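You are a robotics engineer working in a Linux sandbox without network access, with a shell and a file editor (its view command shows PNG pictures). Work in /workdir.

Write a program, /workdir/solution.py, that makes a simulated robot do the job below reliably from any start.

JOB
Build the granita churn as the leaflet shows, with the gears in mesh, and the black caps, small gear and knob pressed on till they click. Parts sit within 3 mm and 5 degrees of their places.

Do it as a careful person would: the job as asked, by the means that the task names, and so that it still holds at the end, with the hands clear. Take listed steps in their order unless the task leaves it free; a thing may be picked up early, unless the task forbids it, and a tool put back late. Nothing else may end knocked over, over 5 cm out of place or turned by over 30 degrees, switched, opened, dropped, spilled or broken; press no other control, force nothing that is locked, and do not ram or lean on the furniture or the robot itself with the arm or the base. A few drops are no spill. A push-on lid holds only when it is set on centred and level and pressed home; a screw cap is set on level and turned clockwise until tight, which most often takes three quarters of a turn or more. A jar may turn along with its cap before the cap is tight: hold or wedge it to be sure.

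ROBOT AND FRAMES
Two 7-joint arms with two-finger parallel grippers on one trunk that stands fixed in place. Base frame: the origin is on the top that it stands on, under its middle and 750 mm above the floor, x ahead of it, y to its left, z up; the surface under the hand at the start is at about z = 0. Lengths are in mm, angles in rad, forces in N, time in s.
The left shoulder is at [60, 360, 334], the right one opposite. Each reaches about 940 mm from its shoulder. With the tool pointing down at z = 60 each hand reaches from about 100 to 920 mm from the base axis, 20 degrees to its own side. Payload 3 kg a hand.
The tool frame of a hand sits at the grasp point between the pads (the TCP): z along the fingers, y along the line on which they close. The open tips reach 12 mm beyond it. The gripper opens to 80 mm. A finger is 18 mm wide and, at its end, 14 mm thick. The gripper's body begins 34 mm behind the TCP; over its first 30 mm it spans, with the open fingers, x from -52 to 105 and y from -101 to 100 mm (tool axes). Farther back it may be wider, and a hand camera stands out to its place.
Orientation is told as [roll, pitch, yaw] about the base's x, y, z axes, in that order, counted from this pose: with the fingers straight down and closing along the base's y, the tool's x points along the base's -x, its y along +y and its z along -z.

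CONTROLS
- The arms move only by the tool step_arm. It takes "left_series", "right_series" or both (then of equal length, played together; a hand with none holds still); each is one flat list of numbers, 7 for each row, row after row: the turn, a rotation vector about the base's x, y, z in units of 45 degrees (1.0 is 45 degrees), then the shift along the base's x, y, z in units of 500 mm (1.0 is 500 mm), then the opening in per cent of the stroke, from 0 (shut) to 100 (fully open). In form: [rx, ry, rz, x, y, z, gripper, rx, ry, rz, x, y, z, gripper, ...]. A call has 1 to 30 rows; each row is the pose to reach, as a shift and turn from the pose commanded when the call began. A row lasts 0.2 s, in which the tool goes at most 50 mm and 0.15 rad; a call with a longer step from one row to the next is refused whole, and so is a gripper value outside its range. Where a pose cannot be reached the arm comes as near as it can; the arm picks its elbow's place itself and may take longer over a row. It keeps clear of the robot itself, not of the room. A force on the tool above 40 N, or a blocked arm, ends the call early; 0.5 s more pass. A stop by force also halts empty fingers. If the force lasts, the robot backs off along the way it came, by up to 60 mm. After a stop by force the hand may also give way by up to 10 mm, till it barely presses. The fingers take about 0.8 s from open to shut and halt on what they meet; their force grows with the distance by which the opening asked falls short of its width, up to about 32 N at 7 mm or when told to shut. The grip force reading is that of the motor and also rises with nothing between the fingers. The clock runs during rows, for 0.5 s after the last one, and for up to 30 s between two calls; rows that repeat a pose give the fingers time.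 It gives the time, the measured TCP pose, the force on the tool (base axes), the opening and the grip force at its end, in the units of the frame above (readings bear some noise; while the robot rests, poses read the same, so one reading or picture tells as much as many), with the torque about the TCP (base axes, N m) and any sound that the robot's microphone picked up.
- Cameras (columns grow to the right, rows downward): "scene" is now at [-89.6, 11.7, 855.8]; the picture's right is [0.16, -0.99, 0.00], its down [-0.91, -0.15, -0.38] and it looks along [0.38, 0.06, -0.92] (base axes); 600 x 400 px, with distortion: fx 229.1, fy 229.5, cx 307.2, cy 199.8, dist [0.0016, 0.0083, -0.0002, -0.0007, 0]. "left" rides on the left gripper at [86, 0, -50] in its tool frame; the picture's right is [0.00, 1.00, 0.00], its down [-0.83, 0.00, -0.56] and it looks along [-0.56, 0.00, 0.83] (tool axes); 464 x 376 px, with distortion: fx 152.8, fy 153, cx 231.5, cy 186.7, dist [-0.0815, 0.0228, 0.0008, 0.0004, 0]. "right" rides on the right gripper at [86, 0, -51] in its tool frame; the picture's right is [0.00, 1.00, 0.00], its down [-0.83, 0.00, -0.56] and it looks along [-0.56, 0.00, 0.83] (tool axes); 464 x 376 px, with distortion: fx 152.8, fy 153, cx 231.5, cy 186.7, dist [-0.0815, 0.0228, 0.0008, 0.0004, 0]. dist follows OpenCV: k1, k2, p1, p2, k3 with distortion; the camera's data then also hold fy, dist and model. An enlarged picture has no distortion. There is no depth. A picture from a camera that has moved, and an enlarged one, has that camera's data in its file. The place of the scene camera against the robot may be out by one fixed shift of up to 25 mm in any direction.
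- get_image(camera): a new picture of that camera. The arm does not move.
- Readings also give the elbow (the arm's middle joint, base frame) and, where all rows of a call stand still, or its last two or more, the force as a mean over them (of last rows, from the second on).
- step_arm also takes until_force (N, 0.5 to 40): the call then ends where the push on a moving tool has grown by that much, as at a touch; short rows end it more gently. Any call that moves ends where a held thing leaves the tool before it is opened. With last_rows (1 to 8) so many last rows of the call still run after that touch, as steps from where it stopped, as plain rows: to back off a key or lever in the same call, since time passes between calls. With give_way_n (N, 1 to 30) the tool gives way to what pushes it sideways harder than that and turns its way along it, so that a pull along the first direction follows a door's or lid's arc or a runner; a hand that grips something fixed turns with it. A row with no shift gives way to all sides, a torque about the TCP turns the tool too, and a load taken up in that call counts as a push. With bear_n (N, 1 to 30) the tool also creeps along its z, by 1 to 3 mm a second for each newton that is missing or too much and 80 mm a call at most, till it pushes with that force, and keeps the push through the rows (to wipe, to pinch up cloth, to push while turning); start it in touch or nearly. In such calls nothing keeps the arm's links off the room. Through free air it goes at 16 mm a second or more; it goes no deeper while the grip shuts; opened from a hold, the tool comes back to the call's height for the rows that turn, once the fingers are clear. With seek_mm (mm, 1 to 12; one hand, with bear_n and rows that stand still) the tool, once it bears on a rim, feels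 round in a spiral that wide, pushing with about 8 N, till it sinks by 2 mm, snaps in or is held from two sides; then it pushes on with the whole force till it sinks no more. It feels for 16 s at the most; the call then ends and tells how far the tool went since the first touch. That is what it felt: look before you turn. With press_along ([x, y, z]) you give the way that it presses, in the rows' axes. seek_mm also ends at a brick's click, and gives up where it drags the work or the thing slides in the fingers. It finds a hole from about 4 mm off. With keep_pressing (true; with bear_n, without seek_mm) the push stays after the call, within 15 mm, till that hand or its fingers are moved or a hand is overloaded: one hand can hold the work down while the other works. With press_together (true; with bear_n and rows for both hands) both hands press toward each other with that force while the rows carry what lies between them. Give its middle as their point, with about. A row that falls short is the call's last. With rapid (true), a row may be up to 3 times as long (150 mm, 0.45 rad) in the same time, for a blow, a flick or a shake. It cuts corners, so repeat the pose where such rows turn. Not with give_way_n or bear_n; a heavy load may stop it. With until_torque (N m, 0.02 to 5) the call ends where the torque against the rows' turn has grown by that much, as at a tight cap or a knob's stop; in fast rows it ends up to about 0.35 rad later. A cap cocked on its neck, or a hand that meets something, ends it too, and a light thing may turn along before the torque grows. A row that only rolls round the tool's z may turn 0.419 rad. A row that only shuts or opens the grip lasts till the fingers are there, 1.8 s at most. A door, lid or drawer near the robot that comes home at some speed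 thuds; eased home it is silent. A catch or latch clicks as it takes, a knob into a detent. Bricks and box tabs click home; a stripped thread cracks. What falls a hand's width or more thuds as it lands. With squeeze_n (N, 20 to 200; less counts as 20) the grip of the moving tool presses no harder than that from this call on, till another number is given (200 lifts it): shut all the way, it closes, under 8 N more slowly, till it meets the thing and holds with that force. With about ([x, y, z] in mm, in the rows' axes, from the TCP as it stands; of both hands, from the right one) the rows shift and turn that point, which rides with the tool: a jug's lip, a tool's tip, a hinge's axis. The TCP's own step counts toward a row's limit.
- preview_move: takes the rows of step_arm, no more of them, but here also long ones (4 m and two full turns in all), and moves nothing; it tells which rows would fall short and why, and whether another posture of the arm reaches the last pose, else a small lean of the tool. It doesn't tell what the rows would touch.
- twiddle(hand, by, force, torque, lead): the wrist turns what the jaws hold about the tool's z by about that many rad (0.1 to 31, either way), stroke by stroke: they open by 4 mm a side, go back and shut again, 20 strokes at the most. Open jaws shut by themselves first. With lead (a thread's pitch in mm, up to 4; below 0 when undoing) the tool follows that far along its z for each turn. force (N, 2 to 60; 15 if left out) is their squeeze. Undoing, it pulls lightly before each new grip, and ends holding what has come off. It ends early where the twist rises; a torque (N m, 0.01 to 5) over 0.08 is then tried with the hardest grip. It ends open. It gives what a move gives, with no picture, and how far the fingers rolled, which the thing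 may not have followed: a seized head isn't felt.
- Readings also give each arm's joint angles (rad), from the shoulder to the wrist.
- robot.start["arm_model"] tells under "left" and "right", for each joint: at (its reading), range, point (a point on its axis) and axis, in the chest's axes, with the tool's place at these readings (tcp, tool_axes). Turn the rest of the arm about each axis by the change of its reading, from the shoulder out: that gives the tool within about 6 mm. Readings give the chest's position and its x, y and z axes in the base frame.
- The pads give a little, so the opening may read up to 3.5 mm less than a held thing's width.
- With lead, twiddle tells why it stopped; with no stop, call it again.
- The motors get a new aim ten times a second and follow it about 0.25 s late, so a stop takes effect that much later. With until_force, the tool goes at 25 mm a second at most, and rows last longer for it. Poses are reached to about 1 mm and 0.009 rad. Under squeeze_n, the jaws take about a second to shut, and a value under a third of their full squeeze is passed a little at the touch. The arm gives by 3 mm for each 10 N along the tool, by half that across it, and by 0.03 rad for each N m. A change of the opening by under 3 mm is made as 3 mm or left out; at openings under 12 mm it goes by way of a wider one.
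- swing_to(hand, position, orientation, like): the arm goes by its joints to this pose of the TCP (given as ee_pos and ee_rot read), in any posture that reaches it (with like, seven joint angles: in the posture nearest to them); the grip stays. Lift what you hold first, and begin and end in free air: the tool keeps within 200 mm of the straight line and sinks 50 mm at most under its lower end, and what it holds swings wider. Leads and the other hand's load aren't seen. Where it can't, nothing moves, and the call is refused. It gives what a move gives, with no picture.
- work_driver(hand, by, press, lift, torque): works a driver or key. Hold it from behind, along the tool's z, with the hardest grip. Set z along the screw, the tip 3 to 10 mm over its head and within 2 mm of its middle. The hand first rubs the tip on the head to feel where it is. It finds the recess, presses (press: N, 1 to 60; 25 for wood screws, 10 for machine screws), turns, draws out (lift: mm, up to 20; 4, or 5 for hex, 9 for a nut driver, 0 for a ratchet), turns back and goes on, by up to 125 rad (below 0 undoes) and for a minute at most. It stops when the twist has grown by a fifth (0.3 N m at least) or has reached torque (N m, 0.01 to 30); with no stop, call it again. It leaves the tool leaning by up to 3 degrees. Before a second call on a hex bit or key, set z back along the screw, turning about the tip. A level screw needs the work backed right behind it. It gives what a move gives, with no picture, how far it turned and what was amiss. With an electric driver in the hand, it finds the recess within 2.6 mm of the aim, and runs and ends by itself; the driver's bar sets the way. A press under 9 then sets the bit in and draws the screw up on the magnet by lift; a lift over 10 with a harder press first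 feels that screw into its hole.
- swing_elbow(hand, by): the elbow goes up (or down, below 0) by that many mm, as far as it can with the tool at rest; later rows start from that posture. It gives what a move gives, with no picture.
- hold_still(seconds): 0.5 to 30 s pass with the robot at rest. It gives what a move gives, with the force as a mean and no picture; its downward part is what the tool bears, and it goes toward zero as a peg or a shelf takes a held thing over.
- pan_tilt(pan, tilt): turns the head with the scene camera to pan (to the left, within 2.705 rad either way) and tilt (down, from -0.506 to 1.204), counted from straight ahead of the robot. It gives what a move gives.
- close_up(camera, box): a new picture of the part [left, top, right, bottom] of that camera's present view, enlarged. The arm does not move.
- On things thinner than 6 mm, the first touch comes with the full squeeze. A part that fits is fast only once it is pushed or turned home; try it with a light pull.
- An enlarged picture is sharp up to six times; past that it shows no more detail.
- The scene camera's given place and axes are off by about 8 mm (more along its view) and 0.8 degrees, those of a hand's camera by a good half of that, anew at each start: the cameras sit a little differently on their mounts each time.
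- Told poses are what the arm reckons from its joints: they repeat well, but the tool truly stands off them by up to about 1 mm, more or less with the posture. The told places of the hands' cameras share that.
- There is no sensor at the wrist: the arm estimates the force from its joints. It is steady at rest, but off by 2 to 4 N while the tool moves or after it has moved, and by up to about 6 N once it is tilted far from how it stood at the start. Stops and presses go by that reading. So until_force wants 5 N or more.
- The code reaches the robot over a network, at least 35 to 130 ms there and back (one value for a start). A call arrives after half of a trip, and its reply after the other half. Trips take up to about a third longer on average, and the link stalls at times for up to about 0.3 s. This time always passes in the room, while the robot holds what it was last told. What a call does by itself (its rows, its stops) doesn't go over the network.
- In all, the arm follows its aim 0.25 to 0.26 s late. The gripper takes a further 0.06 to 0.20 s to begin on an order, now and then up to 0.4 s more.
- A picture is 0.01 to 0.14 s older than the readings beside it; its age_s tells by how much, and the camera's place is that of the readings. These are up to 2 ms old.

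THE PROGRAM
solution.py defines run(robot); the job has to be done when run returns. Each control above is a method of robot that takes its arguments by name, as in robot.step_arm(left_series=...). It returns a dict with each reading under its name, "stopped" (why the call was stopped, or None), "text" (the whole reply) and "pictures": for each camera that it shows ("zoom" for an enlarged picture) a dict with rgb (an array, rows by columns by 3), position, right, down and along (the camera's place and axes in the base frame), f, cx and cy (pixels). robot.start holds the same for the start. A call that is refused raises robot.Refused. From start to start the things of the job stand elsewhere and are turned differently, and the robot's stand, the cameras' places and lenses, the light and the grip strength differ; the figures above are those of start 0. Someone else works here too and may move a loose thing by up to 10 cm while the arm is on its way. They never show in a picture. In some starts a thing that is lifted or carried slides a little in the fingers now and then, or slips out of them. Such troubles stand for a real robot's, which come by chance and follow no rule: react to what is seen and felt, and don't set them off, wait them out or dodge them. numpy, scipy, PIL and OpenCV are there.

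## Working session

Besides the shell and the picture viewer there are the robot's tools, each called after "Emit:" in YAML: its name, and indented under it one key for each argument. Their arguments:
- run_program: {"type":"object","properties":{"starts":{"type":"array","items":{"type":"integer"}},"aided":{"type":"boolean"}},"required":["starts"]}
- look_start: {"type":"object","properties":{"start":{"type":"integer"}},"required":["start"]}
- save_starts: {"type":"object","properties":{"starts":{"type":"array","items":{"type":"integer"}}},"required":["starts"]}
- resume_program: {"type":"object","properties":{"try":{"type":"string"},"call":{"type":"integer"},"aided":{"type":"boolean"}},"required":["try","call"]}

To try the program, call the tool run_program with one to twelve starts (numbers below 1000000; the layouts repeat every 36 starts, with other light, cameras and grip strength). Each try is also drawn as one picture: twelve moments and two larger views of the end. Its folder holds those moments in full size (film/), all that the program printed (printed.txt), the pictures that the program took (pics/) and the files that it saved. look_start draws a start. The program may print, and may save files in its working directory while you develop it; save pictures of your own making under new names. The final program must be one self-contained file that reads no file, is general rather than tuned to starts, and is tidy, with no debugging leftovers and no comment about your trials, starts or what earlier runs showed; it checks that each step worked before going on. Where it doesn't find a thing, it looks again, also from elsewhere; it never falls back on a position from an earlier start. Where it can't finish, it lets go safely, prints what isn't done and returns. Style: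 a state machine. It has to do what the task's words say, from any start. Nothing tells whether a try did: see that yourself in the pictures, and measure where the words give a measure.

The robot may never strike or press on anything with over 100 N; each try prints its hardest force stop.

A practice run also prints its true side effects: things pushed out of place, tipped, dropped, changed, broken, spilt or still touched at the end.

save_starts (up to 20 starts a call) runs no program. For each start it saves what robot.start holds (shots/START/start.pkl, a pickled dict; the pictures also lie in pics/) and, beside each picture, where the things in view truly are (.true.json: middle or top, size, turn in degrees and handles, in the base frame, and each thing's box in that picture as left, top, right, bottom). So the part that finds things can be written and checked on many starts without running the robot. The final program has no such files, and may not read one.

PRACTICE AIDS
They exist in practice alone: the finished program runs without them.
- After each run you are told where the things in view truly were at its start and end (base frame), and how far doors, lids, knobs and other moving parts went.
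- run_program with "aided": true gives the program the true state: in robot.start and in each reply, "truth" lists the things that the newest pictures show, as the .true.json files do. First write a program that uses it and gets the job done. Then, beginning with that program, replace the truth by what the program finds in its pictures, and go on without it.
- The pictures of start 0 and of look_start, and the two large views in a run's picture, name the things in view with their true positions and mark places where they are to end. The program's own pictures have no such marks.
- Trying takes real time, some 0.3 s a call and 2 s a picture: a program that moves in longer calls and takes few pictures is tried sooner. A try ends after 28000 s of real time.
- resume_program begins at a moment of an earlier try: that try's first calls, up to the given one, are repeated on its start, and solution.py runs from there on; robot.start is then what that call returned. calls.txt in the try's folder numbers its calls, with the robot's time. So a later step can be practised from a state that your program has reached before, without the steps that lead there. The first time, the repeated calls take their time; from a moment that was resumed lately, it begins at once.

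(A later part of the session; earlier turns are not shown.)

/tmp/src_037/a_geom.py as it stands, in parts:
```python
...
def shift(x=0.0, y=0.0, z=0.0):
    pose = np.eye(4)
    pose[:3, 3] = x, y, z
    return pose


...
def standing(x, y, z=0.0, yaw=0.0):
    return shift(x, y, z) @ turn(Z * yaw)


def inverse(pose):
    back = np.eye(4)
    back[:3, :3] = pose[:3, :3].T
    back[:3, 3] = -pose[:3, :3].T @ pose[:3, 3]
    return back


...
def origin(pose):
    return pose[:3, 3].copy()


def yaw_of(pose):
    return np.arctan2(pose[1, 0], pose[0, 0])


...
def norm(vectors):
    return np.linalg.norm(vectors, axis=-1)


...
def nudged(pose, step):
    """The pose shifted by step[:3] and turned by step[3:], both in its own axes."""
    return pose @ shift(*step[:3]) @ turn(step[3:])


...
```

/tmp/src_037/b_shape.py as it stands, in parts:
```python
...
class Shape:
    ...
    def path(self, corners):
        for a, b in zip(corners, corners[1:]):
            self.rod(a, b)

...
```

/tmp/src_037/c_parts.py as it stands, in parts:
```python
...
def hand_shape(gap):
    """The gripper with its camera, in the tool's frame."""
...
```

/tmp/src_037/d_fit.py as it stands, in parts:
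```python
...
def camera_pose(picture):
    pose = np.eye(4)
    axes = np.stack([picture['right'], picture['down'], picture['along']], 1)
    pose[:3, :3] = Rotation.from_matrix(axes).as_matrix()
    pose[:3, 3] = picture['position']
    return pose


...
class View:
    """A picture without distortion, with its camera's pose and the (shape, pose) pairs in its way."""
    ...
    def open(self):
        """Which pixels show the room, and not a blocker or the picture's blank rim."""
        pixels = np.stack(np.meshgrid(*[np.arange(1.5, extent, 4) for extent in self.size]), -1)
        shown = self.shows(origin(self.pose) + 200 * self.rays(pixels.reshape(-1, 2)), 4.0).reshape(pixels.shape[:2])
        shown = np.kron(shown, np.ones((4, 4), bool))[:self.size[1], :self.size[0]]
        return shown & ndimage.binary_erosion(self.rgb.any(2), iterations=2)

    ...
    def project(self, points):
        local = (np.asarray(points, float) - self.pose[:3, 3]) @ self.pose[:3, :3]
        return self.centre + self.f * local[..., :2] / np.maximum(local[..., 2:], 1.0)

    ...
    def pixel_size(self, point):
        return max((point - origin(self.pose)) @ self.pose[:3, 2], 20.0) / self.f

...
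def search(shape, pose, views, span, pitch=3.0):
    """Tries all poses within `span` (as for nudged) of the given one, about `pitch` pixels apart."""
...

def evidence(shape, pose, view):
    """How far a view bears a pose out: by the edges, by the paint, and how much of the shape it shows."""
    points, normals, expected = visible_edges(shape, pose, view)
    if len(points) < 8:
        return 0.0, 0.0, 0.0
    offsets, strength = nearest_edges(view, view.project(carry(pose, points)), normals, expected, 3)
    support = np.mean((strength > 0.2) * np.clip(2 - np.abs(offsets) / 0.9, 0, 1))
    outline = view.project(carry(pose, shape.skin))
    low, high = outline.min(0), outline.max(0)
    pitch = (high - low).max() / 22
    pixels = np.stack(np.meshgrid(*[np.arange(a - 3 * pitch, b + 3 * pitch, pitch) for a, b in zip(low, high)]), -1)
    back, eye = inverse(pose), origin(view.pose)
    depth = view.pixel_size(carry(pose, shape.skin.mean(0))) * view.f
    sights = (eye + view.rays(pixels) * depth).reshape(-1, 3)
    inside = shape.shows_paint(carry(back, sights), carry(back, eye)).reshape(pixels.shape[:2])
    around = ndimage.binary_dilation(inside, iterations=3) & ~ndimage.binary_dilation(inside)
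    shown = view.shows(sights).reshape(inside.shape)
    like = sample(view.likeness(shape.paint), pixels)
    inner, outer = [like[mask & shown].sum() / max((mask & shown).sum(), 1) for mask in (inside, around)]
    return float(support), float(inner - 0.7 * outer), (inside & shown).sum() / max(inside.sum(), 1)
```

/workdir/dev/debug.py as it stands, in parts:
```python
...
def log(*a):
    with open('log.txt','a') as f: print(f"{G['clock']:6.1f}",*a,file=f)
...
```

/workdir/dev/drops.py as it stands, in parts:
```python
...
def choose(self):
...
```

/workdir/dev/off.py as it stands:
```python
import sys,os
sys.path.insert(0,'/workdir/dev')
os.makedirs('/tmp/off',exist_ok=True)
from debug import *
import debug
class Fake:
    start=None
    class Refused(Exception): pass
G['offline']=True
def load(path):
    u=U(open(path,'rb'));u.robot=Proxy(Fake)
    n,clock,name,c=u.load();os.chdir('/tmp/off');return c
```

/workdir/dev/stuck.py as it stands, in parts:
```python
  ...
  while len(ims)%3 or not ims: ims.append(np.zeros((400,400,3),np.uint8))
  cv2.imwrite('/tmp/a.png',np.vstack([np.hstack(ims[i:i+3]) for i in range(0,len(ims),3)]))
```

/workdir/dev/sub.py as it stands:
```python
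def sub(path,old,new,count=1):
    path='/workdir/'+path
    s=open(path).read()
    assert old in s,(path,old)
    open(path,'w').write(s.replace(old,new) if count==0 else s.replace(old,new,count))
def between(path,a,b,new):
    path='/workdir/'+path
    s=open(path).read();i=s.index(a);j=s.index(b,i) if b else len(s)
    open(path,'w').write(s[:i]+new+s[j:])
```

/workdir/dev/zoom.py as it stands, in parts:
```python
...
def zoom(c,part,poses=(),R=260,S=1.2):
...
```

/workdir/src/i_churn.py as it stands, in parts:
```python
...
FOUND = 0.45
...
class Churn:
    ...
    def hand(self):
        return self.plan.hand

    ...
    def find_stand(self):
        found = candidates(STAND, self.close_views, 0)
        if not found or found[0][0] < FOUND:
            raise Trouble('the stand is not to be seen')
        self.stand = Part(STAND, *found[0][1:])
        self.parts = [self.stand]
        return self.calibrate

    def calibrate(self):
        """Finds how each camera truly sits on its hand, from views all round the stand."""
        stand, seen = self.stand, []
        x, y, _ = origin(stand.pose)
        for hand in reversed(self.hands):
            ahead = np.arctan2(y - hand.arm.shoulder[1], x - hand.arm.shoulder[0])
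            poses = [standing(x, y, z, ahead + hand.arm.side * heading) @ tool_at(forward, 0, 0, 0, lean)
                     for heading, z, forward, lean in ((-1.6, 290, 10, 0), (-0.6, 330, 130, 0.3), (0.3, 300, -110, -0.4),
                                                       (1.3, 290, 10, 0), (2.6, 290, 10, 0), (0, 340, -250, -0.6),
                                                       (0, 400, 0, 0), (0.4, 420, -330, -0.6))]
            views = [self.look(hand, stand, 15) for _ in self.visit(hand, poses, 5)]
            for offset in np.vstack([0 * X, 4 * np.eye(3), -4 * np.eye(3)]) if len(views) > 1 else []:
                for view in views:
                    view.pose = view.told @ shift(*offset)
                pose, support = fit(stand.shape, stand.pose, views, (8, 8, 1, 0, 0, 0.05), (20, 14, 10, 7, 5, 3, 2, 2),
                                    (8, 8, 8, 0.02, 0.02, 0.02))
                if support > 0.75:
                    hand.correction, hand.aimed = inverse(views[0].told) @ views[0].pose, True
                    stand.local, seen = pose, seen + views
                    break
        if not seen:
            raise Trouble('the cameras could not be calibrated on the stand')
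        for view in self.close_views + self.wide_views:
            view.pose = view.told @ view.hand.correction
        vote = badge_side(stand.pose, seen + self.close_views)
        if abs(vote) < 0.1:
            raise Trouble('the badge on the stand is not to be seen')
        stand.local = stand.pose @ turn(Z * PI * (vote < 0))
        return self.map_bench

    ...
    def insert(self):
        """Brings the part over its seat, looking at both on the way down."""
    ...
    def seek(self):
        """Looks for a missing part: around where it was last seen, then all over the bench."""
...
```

Emit:
run_program:
  starts: [133,36,37,38,53,54]
  aided: true

```text
start 133: the program ran to its end; ended at 358 s after 266 calls; force stops 0; side effects: none; picture: runs/042_start133/film.png
truly, at the start (base frame, mm): churn stand middle [408.0, 42.0, 82.0], turned -12.0 degrees; chiller pack middle [358.0, 337.0, 47.0], turned 38.0 degrees; chiller pack middle [520.0, 278.0, 47.0], turned 153.0 degrees; chiller pack middle [535.0, 381.0, 47.0], turned -95.0 degrees; chiller pack middle [186.0, 68.0, 47.0], turned -9.0 degrees; freezing can middle [415.0, 190.0, 53.0], turned -90.0 degrees; churn paddle middle [471.0, -128.0, 75.0], turned -73.0 degrees; can lid middle [227.0, 238.0, 14.0], turned -13.0 degrees; gear bridge middle [188.0, -115.0, 13.0], turned 14.0 degrees; large gear middle [238.0, -253.0, 13.0], turned -158.0 degrees; locking cap middle [262.0, -189.0, 9.0], turned 172.0 degrees; locking cap middle [355.0, -238.0, 9.0], turned -62.0 degrees; small gear middle [177.0, -32.0, 11.0], turned 54.0 degrees; crank knob middle [332.0, -313.0, 9.0], turned 134.0 degrees; leaflet middle [632.0, 20.0, 133.0], turned -90.0 degrees; handwheel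 middle [515.0, 460.0, 9.0], turned -90.0 degrees
truly, at the end (base frame, mm): churn stand middle [408.0, 42.0, 82.0], turned -12.0 degrees; chiller pack middle [358.0, 337.0, 47.0], turned 38.0 degrees; chiller pack middle [520.0, 278.0, 47.0], turned 153.0 degrees; chiller pack middle [535.0, 381.0, 47.0], turned -95.0 degrees; chiller pack middle [186.0, 68.0, 47.0], turned -9.0 degrees; freezing can middle [415.0, 190.0, 53.0], turned -90.0 degrees; churn paddle middle [471.0, -128.0, 75.0], turned -73.0 degrees; can lid middle [227.0, 238.0, 14.0], turned -13.0 degrees; gear bridge middle [191.0, -111.0, 13.0], turned -2.0 degrees; large gear middle [238.0, -253.0, 13.0], turned -158.0 degrees; locking cap middle [262.0, -182.0, 9.0], turned 165.0 degrees; locking cap middle [289.0, -270.0, 9.0], turned -96.0 degrees; small gear middle [199.0, -77.0, 12.0], turned -1.0 degrees; crank knob middle [329.0, -272.0, 9.0], turned -73.0 degrees; oak stave middle [340.0, 464.0, 47.0], turned -90.0 degrees; oak stave middle [300.0, 464.0, 47.0], turned -90.0 degrees
calibrate: the cameras could not be calibrated on the stand
real 206 cpu 48 MB 384

start 36: the program ran to its end; ended at 375 s after 265 calls; force stops 0; side effects: none; picture: runs/042_start36/film.png
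truly, at the start (base frame, mm): churn stand middle [391.0, 16.0, 82.0], turned -91.0 degrees; chiller pack middle [246.0, 17.0, 47.0], turned -96.0 degrees; chiller pack middle [402.0, 329.0, 47.0], turned 159.0 degrees; chiller pack middle [260.0, 122.0, 47.0], turned -88.0 degrees; chiller pack middle [153.0, 188.0, 47.0], turned 117.0 degrees; freezing can middle [433.0, 212.0, 53.0], turned 134.0 degrees; churn paddle middle [455.0, -192.0, 75.0], turned -15.0 degrees; can lid middle [204.0, 337.0, 14.0], turned 14.0 degrees; gear bridge middle [147.0, 20.0, 13.0], turned -114.0 degrees; large gear middle [233.0, -217.0, 13.0], turned -87.0 degrees; locking cap middle [221.0, -106.0, 9.0], turned -68.0 degrees; locking cap middle [55.0, -239.0, 9.0], turned -131.0 degrees; small gear middle [351.0, -253.0, 11.0], turned 113.0 degrees; crank knob middle [276.0, -315.0, 9.0], turned -19.0 degrees; leaflet middle [621.0, 86.0, 133.0], turned -89.0 degrees; granita pot middle [280.0, -565.0, 28.0], turned -90.0 degrees
truly, at the end (base frame, mm): churn stand middle [391.0, 16.0, 82.0], turned -91.0 degrees; chiller pack middle [248.0, 38.0, 47.0], turned -83.0 degrees; chiller pack middle [469.0, 302.0, 10.0], turned -97.0 degrees; chiller pack middle [258.0, 158.0, 47.0], turned -96.0 degrees; chiller pack middle [197.0, 131.0, 33.0], turned 138.0 degrees; freezing can middle [432.0, 212.0, 53.0], turned 128.0 degrees; churn paddle middle [421.0, -291.0, 27.0], turned -22.0 degrees; can lid middle [209.0, 333.0, 14.0], turned 14.0 degrees; gear bridge middle [147.0, 20.0, 13.0], turned -114.0 degrees; large gear middle [231.0, -221.0, 13.0], turned -87.0 degrees; locking cap middle [237.0, -68.0, 9.0], turned 23.0 degrees; locking cap middle [55.0, -239.0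, 9.0], turned -131.0 degrees; small gear middle [351.0, -253.0, 11.0], turned 113.0 degrees; crank knob middle [276.0, -315.0, 9.0], turned -19.0 degrees; leaflet middle [622.0, 85.0, 133.0], turned -89.0 degrees
real 205 cpu 36 MB 377

start 37: the program ran to its end; ended at 361 s after 267 calls; force stops 0; side effects: none; picture: runs/042_start37/film.png
truly, at the start (base frame, mm): churn stand middle [362.0, 7.0, 82.0], turned -83.0 degrees; chiller pack middle [112.0, 184.0, 47.0], turned 65.0 degrees; chiller pack middle [309.0, 307.0, 47.0], turned 12.0 degrees; chiller pack middle [488.0, 148.0, 47.0], turned 101.0 degrees; chiller pack middle [394.0, 274.0, 47.0], turned 175.0 degrees; freezing can middle [394.0, 181.0, 53.0], turned -104.0 degrees; churn paddle middle [451.0, -220.0, 75.0], turned 167.0 degrees; can lid middle [256.0, 219.0, 14.0], turned -84.0 degrees; gear bridge middle [241.0, 11.0, 13.0], turned -88.0 degrees; large gear middle [450.0, -318.0, 13.0], turned -133.0 degrees; locking cap middle [259.0, -204.0, 9.0], turned 44.0 degrees; locking cap middle [296.0, -363.0, 9.0], turned 70.0 degrees; small gear middle [187.0, -151.0, 11.0], turned -44.0 degrees; crank knob middle [187.0, -58.0, 9.0], turned 124.0 degrees; leaflet middle [632.0, 20.0, 133.0], turned -90.0 degrees; press spindle middle [425.0, 435.0, 31.0], turned -90.0 degrees
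truly, at the end (base frame, mm): churn stand middle [362.0, 7.0, 82.0], turned -83.0 degrees; chiller pack middle [164.0, 242.0, 10.0], turned 142.0 degrees; chiller pack middle [297.0, 350.0, 10.0], turned 15.0 degrees; chiller pack middle [441.0, 217.0, 10.0], turned 30.0 degrees; chiller pack middle [312.0, 283.0, 33.0], turned 18.0 degrees; freezing can middle [383.0, 166.0, 53.0], turned -107.0 degrees; churn paddle middle [404.0, -150.0, 27.0], turned -130.0 degrees; can lid middle [249.0, 214.0, 14.0], turned -82.0 degrees; gear bridge middle [241.0, 11.0, 13.0], turned -88.0 degrees; large gear middle [450.0, -318.0, 13.0], turned -133.0 degrees; locking cap middle [235.0, -146.0, 9.0], turned 28.0 degrees; locking cap middle [296.0, -368.0, 9.0], turned 69.0 degrees; small gear middle [187.0, -151.0, 11.0], turned -44.0 degrees; crank knob middle [187.0, -58.0, 9.0], turned 124.0 degrees; oak stave middle [300.0, 464.0, 47.0], turned -90.0 degrees; oak stave middle [340.0, 464.0, 47.0], turned -90.0 degrees
real 215 cpu 45 MB 373

start 38: the program ran to its end; ended at 481 s after 350 calls; force stops 0; side effects: none; picture: runs/042_start38/film.png
truly, at the start (base frame, mm): churn stand middle [355.0, -149.0, 82.0], turned -89.0 degrees; chiller pack middle [583.0, 131.0, 47.0], turned -162.0 degrees; chiller pack middle [252.0, 112.0, 47.0], turned -174.0 degrees; chiller pack middle [503.0, -194.0, 47.0], turned -83.0 degrees; chiller pack middle [491.0, -90.0, 47.0], turned -114.0 degrees; freezing can middle [366.0, 80.0, 53.0], turned 109.0 degrees; churn paddle middle [362.0, -325.0, 75.0], turned -174.0 degrees; can lid middle [151.0, 10.0, 14.0], turned 65.0 degrees; gear bridge middle [140.0, -188.0, 13.0], turned -116.0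 degrees; large gear middle [380.0, -441.0, 13.0], turned -98.0 degrees; locking cap middle [244.0, -215.0, 9.0], turned 105.0 degrees; locking cap middle [288.0, -333.0, 9.0], turned -85.0 degrees; small gear middle [260.0, -534.0, 11.0], turned -143.0 degrees; crank knob middle [271.0, -458.0, 9.0], turned -35.0 degrees; leaflet middle [632.0, -129.0, 133.0], turned -90.0 degrees; granita pot middle [280.0, -715.0, 28.0], turned -90.0 degrees
truly, at the end (base frame, mm): churn stand middle [355.0, -149.0, 82.0], turned -89.0 degrees; chiller pack middle [685.0, 106.0, 12.0], turned -141.0 degrees; chiller pack middle [272.0, 104.0, 47.0], turned -179.0 degrees; chiller pack middle [486.0, -221.0, 10.0], turned -86.0 degrees; chiller pack middle [470.0, -8.0, 10.0], turned 169.0 degrees; freezing can middle [364.0, 96.0, 53.0], turned 95.0 degrees; churn paddle middle [337.0, -323.0, 75.0], turned -149.0 degrees; can lid middle [150.0, 13.0, 14.0], turned 65.0 degrees; gear bridge middle [147.0, -177.0, 13.0], turned -116.0 degrees; large gear middle [386.0, -428.0, 13.0], turned -102.0 degrees; locking cap middle [243.0, -215.0, 9.0], turned 105.0 degrees; locking cap middle [255.0, -301.0, 10.0], turned 17.0 degrees; crank knob middle [271.0, -458.0, 9.0], turned -35.0 degrees; oak stave middle [260.0, 314.0, 47.0], turned -90.0 degrees; oak stave middle [300.0, 314.0, 47.0], turned -90.0 degrees; oak stave middle [340.0, 314.0, 47.0], turned -90.0 degrees
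real 256 cpu 42 MB 377

start 53: the program ran to its end; ended at 397 s after 304 calls; force stops 0; side effects: none; picture: runs/042_start53/film.png
truly, at the start (base frame, mm): churn stand middle [366.0, -71.0, 82.0], turned -83.0 degrees; chiller pack middle [141.0, 223.0, 47.0], turned -40.0 degrees; chiller pack middle [230.0, 222.0, 47.0], turned -55.0 degrees; chiller pack middle [462.0, 85.0, 47.0], turned -125.0 degrees; chiller pack middle [467.0, 171.0, 47.0], turned -51.0 degrees; freezing can middle [349.0, 132.0, 53.0], turned 1.0 degrees; churn paddle middle [85.0, -209.0, 75.0], turned 28.0 degrees; can lid middle [151.0, 6.0, 14.0], turned 37.0 degrees; gear bridge middle [245.0, -80.0, 13.0], turned -90.0 degrees; large gear middle [508.0, -411.0, 13.0], turned -40.0 degrees; locking cap middle [197.0, -271.0, 9.0], turned 145.0 degrees; locking cap middle [319.0, -376.0, 9.0], turned -85.0 degrees; small gear middle [439.0, -272.0, 11.0], turned 98.0 degrees; crank knob middle [235.0, -490.0, 9.0], turned 140.0 degrees; leaflet middle [633.0, -97.0, 133.0], turned -90.0 degrees; granita pot middle [280.0, -665.0, 28.0], turned -90.0 degrees
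truly, at the end (base frame, mm): churn stand middle [366.0, -71.0, 82.0], turned -83.0 degrees; chiller pack middle [117.0, 234.0, 47.0], turned -55.0 degrees; chiller pack middle [196.0, 281.0, 33.0], turned 104.0 degrees; chiller pack middle [489.0, 46.0, 10.0], turned -119.0 degrees; chiller pack middle [507.0, 88.0, 26.0], turned 27.0 degrees; freezing can middle [419.0, 77.0, 54.0], turned 27.0 degrees; churn paddle middle [102.0, -77.0, 27.0], turned -25.0 degrees; can lid middle [153.0, 1.0, 14.0], turned 37.0 degrees; gear bridge middle [245.0, -80.0, 13.0], turned -90.0 degrees; large gear middle [534.0, -405.0, 13.0], turned -39.0 degrees; locking cap middle [195.0, -276.0, 9.0], turned 142.0 degrees; locking cap middle [352.0, -327.0, 9.0], turned 24.0 degrees; small gear middle [477.0, -272.0, 11.0], turned 114.0 degrees; crank knob middle [235.0, -490.0, 9.0], turned 140.0 degrees; press spindle middle [425.0, 335.0, 31.0], turned -90.0 degrees; spindle holder middle [425.0, 335.0, 15.0], turned -90.0 degrees
real 223 cpu 41 MB 377

start 54: the program ran to its end; ended at 436 s after 318 calls; force stops 0; side effects: none; picture: runs/042_start54/film.png
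truly, at the start (base frame, mm): churn stand middle [417.0, -102.0, 82.0], turned -81.0 degrees; chiller pack middle [316.0, 177.0, 47.0], turned 13.0 degrees; chiller pack middle [269.0, 237.0, 47.0], turned -22.0 degrees; chiller pack middle [379.0, 249.0, 47.0], turned -67.0 degrees; chiller pack middle [117.0, 80.0, 47.0], turned -179.0 degrees; freezing can middle [459.0, 121.0, 53.0], turned 111.0 degrees; churn paddle middle [273.0, -465.0, 75.0], turned -74.0 degrees; can lid middle [302.0, 84.0, 14.0], turned -118.0 degrees; gear bridge middle [135.0, -99.0, 13.0], turned 171.0 degrees; large gear middle [179.0, -190.0, 13.0], turned 10.0 degrees; locking cap middle [213.0, -274.0, 9.0], turned 90.0 degrees; locking cap middle [408.0, -245.0, 9.0], turned -130.0 degrees; small gear middle [198.0, 15.0, 11.0], turned -12.0 degrees; crank knob middle [211.0, -341.0, 9.0], turned -116.0 degrees; leaflet middle [632.0, -80.0, 133.0], turned -90.0 degrees; granita pot middle [280.0, -665.0, 28.0], turned -90.0 degrees
truly, at the end (base frame, mm): churn stand middle [417.0, -102.0, 82.0], turned -81.0 degrees; chiller pack middle [389.0, 177.0, 10.0], turned 104.0 degrees; chiller pack middle [182.0, 202.0, 10.0], turned -109.0 degrees; chiller pack middle [370.0, 262.0, 47.0], turned -68.0 degrees; chiller pack middle [97.0, 163.0, 10.0], turned -172.0 degrees; freezing can middle [702.0, 289.0, 42.0], turned -172.0 degrees; churn paddle middle [382.0, -454.0, 27.0], turned -43.0 degrees; can lid middle [300.0, 82.0, 14.0], turned -118.0 degrees; gear bridge middle [134.0, -93.0, 13.0], turned 180.0 degrees; large gear middle [180.0, -189.0, 13.0], turned 9.0 degrees; locking cap middle [213.0, -312.0, 12.0], turned -91.0 degrees; small gear middle [109.0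, 34.0, 11.0], turned -13.0 degrees; crank knob middle [211.0, -341.0, 9.0], turned -116.0 degrees; press spindle middle [425.0, 335.0, 31.0], turned -90.0 degrees; oak stave middle [340.0, 364.0, 47.0], turned -90.0 degrees; oak stave middle [300.0, 364.0, 47.0], turned -90.0 degrees
real 243 cpu 41 MB 380
```

```bash
cd /workdir; grep -h DROP runs/042*/log.txt | sed 's/^ *[0-9.]* DROP //; s/np.float64//g; s/[(),]//g; s/\[[-0-9.]* [-0-9.]* \([0-9.]*\)\]/z\1/; s/.tilt./t/; s/.away./d/' | sort | awk '{k=$1 (($2~/^[a-z]/)?$2:""); $1=""; a[k]=a[k]";"$0} END{for(k in a) print k, a[k]}' | sed 's/ gear//g; s/ pack//g'; grep -E "calibrate|cand stand|TROUBLE|stand " runs/042_start133/log.txt | head -50 | cut -c1-200
```

```text
can ; 33 z53.0 t 0 d 5; 34 z53.0 t 0 d 0; 66 z54.0 t 74 d 90; 79 z42.0 t 90 d 118; 80 z53.0 t 0 d 23
largegear ; 106 z13.0 t 0 d 35; 56 z13.0 t 0 d 5; 64 z13.0 t 0 d 5; 70 z13.0 t 0 d 14
cap ; 100 z9.0 t 180 d 69; 109 z10.0 t 90 d 66; 109 z9.0 t 0 d 21; 116 z9.0 t 0 d 13; 125 z9.0 t 180 d 53; 127 z9.0 t 0 d 14; 32 z12.0 t 145 d 33; 52 z9.0 t 0 d 19; 63 z9.0 t 180 d 32; 77 z10.0 t 90 d 8; 91 z9.0 t 180 d 103
lid ; 106 z14.0 t 0 d 15; 48 z14.0 t 0 d 16; 68 z14.0 t 0 d 14; 74 z14.0 t 0 d 10; 82 z14.0 t 0 d 10
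smallgear ; 102 z11.0 t 180 d 64; 47 z11.0 t 0 d 17; 61 z11.0 t 180 d 50; 77 z11.0 t 0 d 80
chillerpack ; 109 z47.0 t 0 d 9; 114 z10.0 t 90 d 73; 120 z12.0 t 88 d 112; 121 z10.0 t 90 d 93; 43 z10.0 t 90 d 79; 51 z33.0 t 90 d 77; 53 z10.0 t 90 d 90; 68 z10.0 t 90 d 70; 71 z26.0 t 80 d 90; 72 z47.0 t 0 d 12; 73 z33.0 t 90 d 64; 80 z10.0 t 90 d 55; 89 z47.0 t 0 d 13; 92 z10.0 t 90 d 6; 96 z10.0 t 90 d 71; 98 z33.0 t 90 d 57
knob ; 98 z9.0 t 87 d 47
bridge ; 123 z13.0 t 0 d 18; 66 z13.0 t 0 d 23; 72 z13.0 t 0 d 24
paddle ; 107 z27.0 t 90 d 103; 128 z27.0 t 90 d 105; 36 z75.0 t 0 d 16; 88 z27.0 t 90 d 79
  48.1 STATE find_stand 0  calls 48
  48.1      cand stand [(0.68, 0, [400, 36, 169]), (0.32, 0, [438, 28, 78])]
  48.1 STATE calibrate 0  calls 48
  65.8      fit calibrate [-5.8  -5.49  0.49  0.    0.    0.87] 0.45
  65.8      fit calibrate [-2.88 -7.29  0.74  0.    0.    2.84] 0.54
  65.8      fit calibrate [-5.83 -5.63  0.47  0.    0.    0.8 ] 0.45
  65.8      fit calibrate [-5.85 -5.68  0.3   0.    0.    0.78] 0.45
  65.8      fit calibrate [-2.11 -1.87  0.21  0.    0.    0.48] 0.45
  65.8      fit calibrate [-5.54 -3.41  0.08  0.    0.    1.81] 0.41
  65.8      fit calibrate [-5.7  -5.11  0.58  0.    0.    0.97] 0.44
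  89.3      fit calibrate [-3.25 -8.52 -0.31  0.    0.   -3.14] 0.47
  89.3      fit calibrate [-5.87 -9.02 -1.02  0.    0.   -1.34] 0.55
  89.3      fit calibrate [-3.43 -8.55 -0.26  0.    0.   -2.97] 0.48
  89.3      fit calibrate [-3.45 -8.56 -0.44  0.    0.   -3.05] 0.48
  89.3      fit calibrate [-1.22 -4.78  0.05  0.    0.   -1.62] 0.4
  89.3      fit calibrate [-1.04 -8.28  0.09  0.    0.   -3.34] 0.41
  89.3      fit calibrate [-3.   -8.51 -0.22  0.    0.   -3.26] 0.46
  89.3 TROUBLE the cameras could not be calibrated on the stand
 133.1 STATE find_stand 0  calls 120
 133.1      cand stand [(0.72, 0, [406, 32, 168]), (0.28, 0, [423, 65, 120])]
 133.1 STATE calibrate 0  calls 120
 150.1      fit calibrate [ 1.25 -6.5  -0.01  0.    0.    2.  ] 0.46
 150.1      fit calibrate [ 1.11 -7.8   0.44  0.    0.    1.47] 0.46
 150.1      fit calibrate [  0.53 -10.85   0.03   0.     0.     0.57] 0.68
 150.1      fit calibrate [ 1.1  -7.82  0.69  0.    0.    1.59] 0.45
 150.1      fit calibrate [ 1.47 -4.76  0.07  0.    0.    2.58] 0.43
 150.1      fit calibrate [ 1.6  -3.02  0.12  0.    0.    2.47] 0.33
 150.1      fit calibrate [ 1.43 -5.32 -0.03  0.    0.    2.41] 0.44
 174.0      fit calibrate [ -0.37 -10.77   0.52   0.     0.     0.46] 0.56
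 174.0      fit calibrate [ -0.19 -12.09  -0.11   0.     0.    -0.26] 0.92
 174.0      stand [409.1   43.36  -0.11   0.     0.   -12.07] [array([ 6.13,  6.43,  0.66, -0.28,  0.24, -0.01]), array([0., 0., 0., 0., 0., 0.])] walls [725. 735.]
 348.3 TROUBLE the lid is not where it was
 348.3 TROUBLE the lid is not where it was
```

```bash
cd /workdir
cat runs/042_start133/pics/040*.json; echo; ls runs/042_start133/pics/*.png | sed -n '28,48p' | xargs -n1 basename | tr '\n' ' '; for f in runs/03[4-9]*/log.txt runs/04[02]*/log.txt; do awk '/fit calibrate/{s=s" "$NF} /stand \[/&&/walls/{print FILENAME, s; exit}' $f; done | awk 'NF>3' | cut -c6-200; grep -h "walls" runs/03[4-9]*/log.txt runs/04[02]*/log.txt | grep -o "array([^)]*)" | tr -d 'array()[],' | awk '{for(i=1;i<=6;i++){s[i]+=$i*$i; if($i*$i>m[i])m[i]=$i*$i};n++} END{for(i=1;i<=6;i++)print sqrt(s[i]/n), sqrt(m[i])}'
```

```text
052_zoom.png 053_left.png 055_zoom.png 056_left.png 060_zoom.png 062_zoom.png 066_zoom.png 069_zoom.png 071_zoom.png 078_zoom.png 080_zoom.png 084_zoom.png 086_zoom.png 088_zoom.png 092_zoom.png 093_right.png 096_zoom.png 097_right.png 099_zoom.png 100_right.png 102_zoom.png 035_start41/log.txt  0.56 0.56 0.96 0.95
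040_start82/log.txt  0.67 0.88 0.91
042_start133/log.txt  0.45 0.54 0.45 0.45 0.45 0.41 0.44 0.47 0.55 0.48 0.48 0.4 0.41 0.46 0.46 0.46 0.68 0.45 0.43 0.33 0.44 0.56 0.92
042_start37/log.txt  0.91 0.39 0.37 0.93
3.3122 7.11
2.97435 6.7
5.34616 12.16
0.283654 0.7
0.343773 0.95
0.388682 0.89cat: 'runs/042_start133/pics/040*.json': No such file or directory
```

```bash
cd /workdir && cat > dev/caldata.py <<'E'
from off import *
import json,re
def pic(f):
    d=json.load(open(f[:-4]+'.json'));d['rgb']=cv2.imread(f)[...,::-1].copy();return d
def data(run):
    L=open(run+'/log.txt').read().split('\n')
    i=max(k for k,l in enumerate(L) if 'STATE calibrate' in l);j=next(k for k,l in enumerate(L) if 'walls' in l)
    n0=int(L[i].split()[-1]);n1=int(L[j+1].split()[-1])
    calls=[l.split() for l in open(run+'/calls.txt')]
    zi=[k for k,c in enumerate([c for c in calls if c and c[-1]=='close_up']) if n0<int(c[0])<=n1]
    zooms=sorted(glob.glob(run+'/pics/*zoom.png'),key=lambda f:int(os.path.basename(f).split('_')[0]))
    sw=[(l.split()[2],np.array(eval(re.search(r'-> (\[[^]]*\])',l)[1]))) for l in L[i:j] if 'swing' in l and '->' in l and 'REFUSED' not in l]
    c=load(sorted(glob.glob(run+'/ck/*choose.pkl'))[0]);out={'l':[],'r':[]}
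    for k in zi:
        d=pic(zooms[k]);T=camera_pose(d)
        e,h=min((norm(origin(T@inverse(c.hands[h=='l'].mount))-p),h) for h,p in sw)
        if e<3: out[h].append(d)
    return c,out
if __name__=='__main__':
    for run in sorted(glob.glob('/workdir/runs/04[02]*')): c,o=data(run);print(run,len(o['l']),len(o['r']))
E
cd dev && python3 caldata.py
```

```text
/workdir/runs/040_start103 3 5
/workdir/runs/040_start105 5 5
/workdir/runs/040_start106 5 5
/workdir/runs/040_start78 3 5
/workdir/runs/040_start82 3 5
/workdir/runs/040_start91 5 5
/workdir/runs/040_start93 5 5Traceback (most recent call last):
  File "/workdir/dev/caldata.py", line 20, in <module>
    for run in sorted(glob.glob('/workdir/runs/04[02]*')): c,o=data(run);print(run,len(o['l']),len(o['r']))
                                                               ~~~~^^^^^
  File "/workdir/dev/caldata.py", line 13, in data
    c=load(sorted(glob.glob(run+'/ck/*choose.pkl'))[0]);out={'l':[],'r':[]}
           ~~~~~~~~~~~~~~~~~~~~~~~~~~~~~~~~~~~~~~~~^^^
IndexError: list index out of range
```

```bash
cd /workdir && python3 - <<'E'
import sys;sys.path.insert(0,'/workdir/dev')
from sub import *
sub('dev/caldata.py',"sorted(glob.glob(run+'/ck/*choose.pkl'))[0]","(sorted(glob.glob(run+'/ck/*choose.pkl')) or ['/workdir/runs/040_start82/ck/'+sorted(os.listdir('/workdir/runs/040_start82/ck'))[0]])[0]")
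sub('dev/caldata.py',"if e<3: out[h].append(d)\n","if e<6: out[h].append(d)\n    c.cand=eval(re.search(r'stand (\\[.*\\])',L[i-1])[1].replace('np.float64',''))[0][2]\n")
E
cat > dev/caltest.py <<'E'
from caldata import *
fit=debug._fit
def old(shape,pose0,views):
    for offset in np.vstack([0 * X, 4 * np.eye(3), -4 * np.eye(3)]):
        for view in views: view.pose = view.told @ shift(*offset)
        pose, support = fit(shape, pose0, views, (8, 8, 1, 0, 0, 0.05), (20, 14, 10, 7, 5, 3, 2, 2),(8, 8, 8, 0.02, 0.02, 0.02))
        if support>.75: break
    return support
def new(shape,pose0,views):
    for view in views: view.pose=view.told
    fits=[fit(shape,search(shape,pose0,[v],(24,24,0,0,0,0.05)),[v],(6,6,12,0,0,0.05),(12,8,5,3,2)) for v in views]
    w=np.repeat([s**2 for _,s in fits],3)
    rows=np.vstack([np.c_[np.eye(3)[:,:2],-v.told[:3,:3]] for v in views])
    b=np.concatenate([origin(p)-origin(pose0) for p,_ in fits])
    sol=np.linalg.solve(rows.T*w@rows+0.02*np.eye(5),rows.T*w@b)
    best=max(fits,key=lambda e:e[1])[0]
    pose=standing(*origin(pose0)[:2]+sol[:2],0,yaw_of(best))
    for view in views: view.pose = view.told @ shift(*sol[2:])
    pose, support = fit(shape, pose, views, (8, 8, 1, 0, 0, 0.05), (10, 7, 5, 3, 2, 2),(8, 8, 8, 0.02, 0.02, 0.02))
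    return support,np.round([s for _,s in fits],2)
dice=np.random.default_rng(0)
for run in sorted(glob.glob('/workdir/runs/0[34][0269]*')):
    try: c,o=data(run)
    except Exception as e: continue
    s=''
    for h in c.hands:
        ds=o[h.name[0]]
        if len(ds)<2: continue
        for k in range(2):
            err=dice.normal(size=6)*(4,4,5,.008,.008,.008)*k;h.mounts=h.mounts[:1]
            views=[]
            for d in ds:
                told=camera_pose(d);v=View(d,nudged(told,err),[(hand_shape(80),told@inverse(h.mount))],h.wood);v.told=v.pose;views.append(v)
            p0=standing(*(np.array(c.cand[:2])+dice.normal(size=2)*5*k),0,np.radians(c.cand[2]))
            t=time.time();n=new(STAND.shape,p0,views);t=time.time()-t
            s+=f' | {len(ds)} {old(STAND.shape,p0,views):.2f} {n[0]:.2f}'+(f' {n[1]}' if n[0]<.75 else '')
    print(run[-12:],s,round(t,1),flush=True)
E
cd dev && timeout 550 python3 caltest.py
```

```text
/036_start40  | 5 0.93 0.93 | 5 0.93 0.93 | 5 0.95 0.95 | 5 0.95 0.95 0.8
/036_start43  | 5 0.92 0.91 | 5 0.30 0.92 | 5 0.93 0.93 | 5 0.39 0.93 0.8
/036_start48  | 5 0.94 0.94 | 5 0.94 0.94 | 5 0.96 0.96 | 5 0.96 0.96 0.8
/036_start49  | 5 0.94 0.94 | 5 0.94 0.95 | 5 0.94 0.94 | 5 0.94 0.94 0.7
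/036_start50  | 5 0.95 0.95 | 5 0.38 0.95 | 5 0.96 0.96 | 5 0.23 0.96 0.8
/036_start52  | 5 0.93 0.93 | 5 0.93 0.93 | 5 0.96 0.96 | 5 0.53 0.96 0.8
/036_start75  | 5 0.94 0.94 | 5 0.25 0.94 | 5 0.95 0.95 | 5 0.95 0.95 0.8
/039_start72  | 5 0.92 0.93 | 5 0.26 0.93 | 5 0.95 0.94 | 5 0.95 0.94 0.8
/039_start73  | 5 0.93 0.93 | 5 0.30 0.93 | 5 0.92 0.92 | 5 0.92 0.92 0.7
/039_start74  | 5 0.93 0.93 | 5 0.26 0.93 | 5 0.97 0.97 | 5 0.97 0.97 0.8
/039_start89  | 5 0.90 0.90 | 5 0.89 0.90 | 5 0.93 0.93 | 5 0.47 0.93 0.8
/039_start90  | 5 0.90 0.90 | 5 0.90 0.90 | 5 0.96 0.96 | 5 0.96 0.96 0.8
/039_start91  | 5 0.92 0.92 | 5 0.92 0.92 | 5 0.95 0.95 | 5 0.95 0.95 0.8
/039_start93  | 5 0.96 0.96 | 5 0.96 0.96 | 5 0.94 0.94 | 5 0.94 0.94 0.7
040_start103  | 5 0.92 0.92 | 5 0.92 0.92 | 3 0.95 0.94 | 3 0.42 0.94 0.6
040_start105  | 5 0.95 0.95 | 5 0.96 0.96 | 5 0.97 0.97 | 5 0.97 0.97 0.8
040_start106  | 5 0.96 0.96 | 5 0.40 0.96 | 5 0.94 0.94 | 5 0.94 0.94 0.8
/040_start78  | 5 0.95 0.95 | 5 0.95 0.95 | 3 0.92 0.92 | 3 0.92 0.92 0.6
/040_start82  | 5 0.90 0.90 | 5 0.91 0.90 | 3 0.88 0.88 | 3 0.88 0.88 0.6
/040_start91  | 5 0.90 0.90 | 5 0.90 0.90 | 5 0.96 0.96 | 5 0.95 0.96 0.8
/040_start93  | 5 0.96 0.96 | 5 0.96 0.95 | 5 0.95 0.96 | 5 0.95 0.96 0.8
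042_start133  | 5 0.92 0.92 | 5 0.44 0.91 | 5 0.94 0.94 | 5 0.29 0.94 0.8
/042_start36  | 5 0.94 0.94 | 5 0.94 0.94 | 5 0.96 0.96 | 5 0.96 0.96 0.9
/042_start37  | 5 0.92 0.93 | 5 0.92 0.93 | 5 0.92 0.92 | 5 0.91 0.92 0.9
/042_start38  | 5 0.96 0.96 | 5 0.43 0.96 | 5 0.97 0.97 | 5 0.97 0.97 0.9
/042_start53  | 5 0.85 0.86 | 5 0.86 0.86 | 5 0.93 0.93 | 5 0.93 0.93 0.9
/042_start54  | 5 0.93 0.94 | 5 0.94 0.94 | 5 0.95 0.96 | 5 0.95 0.95 0.9
```

```bash
cd /workdir && python3 - <<'E'
import sys;sys.path.insert(0,'/workdir/dev')
from sub import *
sub('src/d_fit.py','''def evidence(shape, pose, view):''','''def fit_camera(shape, pose, views):
    """Corrects the poses of one camera's views of a shape that stands on the bench; returns what fit() does.

    Each view alone shows the shape somewhere else, which gives a first guess at the camera's offset.
    """
    fits = [fit(shape, search(shape, pose, [view], (24, 24, 0, 0, 0, 0.05)), [view], (6, 6, 12, 0, 0, 0.05),
                (12, 8, 5, 3, 2)) for view in views]
    weights = np.repeat([support ** 2 for _, support in fits], 3)
    rows = np.vstack([np.c_[X, Y, -view.pose[:3, :3]] for view in views])
    misses = np.concatenate([origin(each) - origin(pose) for each, _ in fits])
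    guess = np.linalg.solve(rows.T * weights @ rows + 0.02 * np.eye(5), rows.T * weights @ misses)
    for view in views:
        view.pose = view.pose @ shift(*guess[2:])
    pose = standing(*origin(pose)[:2] + guess[:2], 0, yaw_of(max(fits, key=lambda each: each[1])[0]))
    return fit(shape, pose, views, (8, 8, 1, 0, 0, 0.05), (10, 7, 5, 3, 2, 2), (8, 8, 8, 0.02, 0.02, 0.02))


def evidence(shape, pose, view):''')
between('src/i_churn.py','            for offset in np.vstack([0 * X','        if not seen:','''            if len(views) > 1:
                pose, support = fit_camera(stand.shape, stand.pose, views)
                if support > 0.7:
                    hand.correction, hand.aimed = inverse(views[0].told) @ views[0].pose, True
                    stand.local, seen = pose, seen + views
''')
sub('src/i_churn.py',"if not found or found[0][0] < FOUND:","if not found:")
E
cat > /tmp/t.py <<'E'
import sys
sys.path.insert(0,'/workdir/dev')
from off import *
rows=[]
for f in sorted(glob.glob('/workdir/runs/042*/drops.pkl')):
    for name,was,t,vs in pickle.load(open(f,'rb')):
        if name in('cap','small gear') and t:
            ims=[]
            for p,pose,tool,wood in vs:
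                v=View(p,pose);c=np.array(t['centre'],float);s=v.pixel_size(c)
                im=cv2.resize(cv2.getRectSubPix(v.rgb,(int(44/s),int(44/s)),tuple(map(float,v.project(c)))),(100,100),interpolation=cv2.INTER_CUBIC)
                ims.append((255*(im/255.)**.6).astype(np.uint8))
            ims=(ims+[ims[0]*0]*3)[:3];r=np.hstack(ims);cv2.putText(r,str(t['tilt']),(2,14),0,.5,(0,255,0));rows.append(r)
rows+=[rows[0]*0]*(-len(rows)%3)
cv2.imwrite('/tmp/a.png',np.vstack([np.hstack(rows[i:i+3]) for i in range(0,len(rows),3)])[...,::-1]);print(s)
E
python3 /tmp/t.py
```

```text
1.0567152502721233
```

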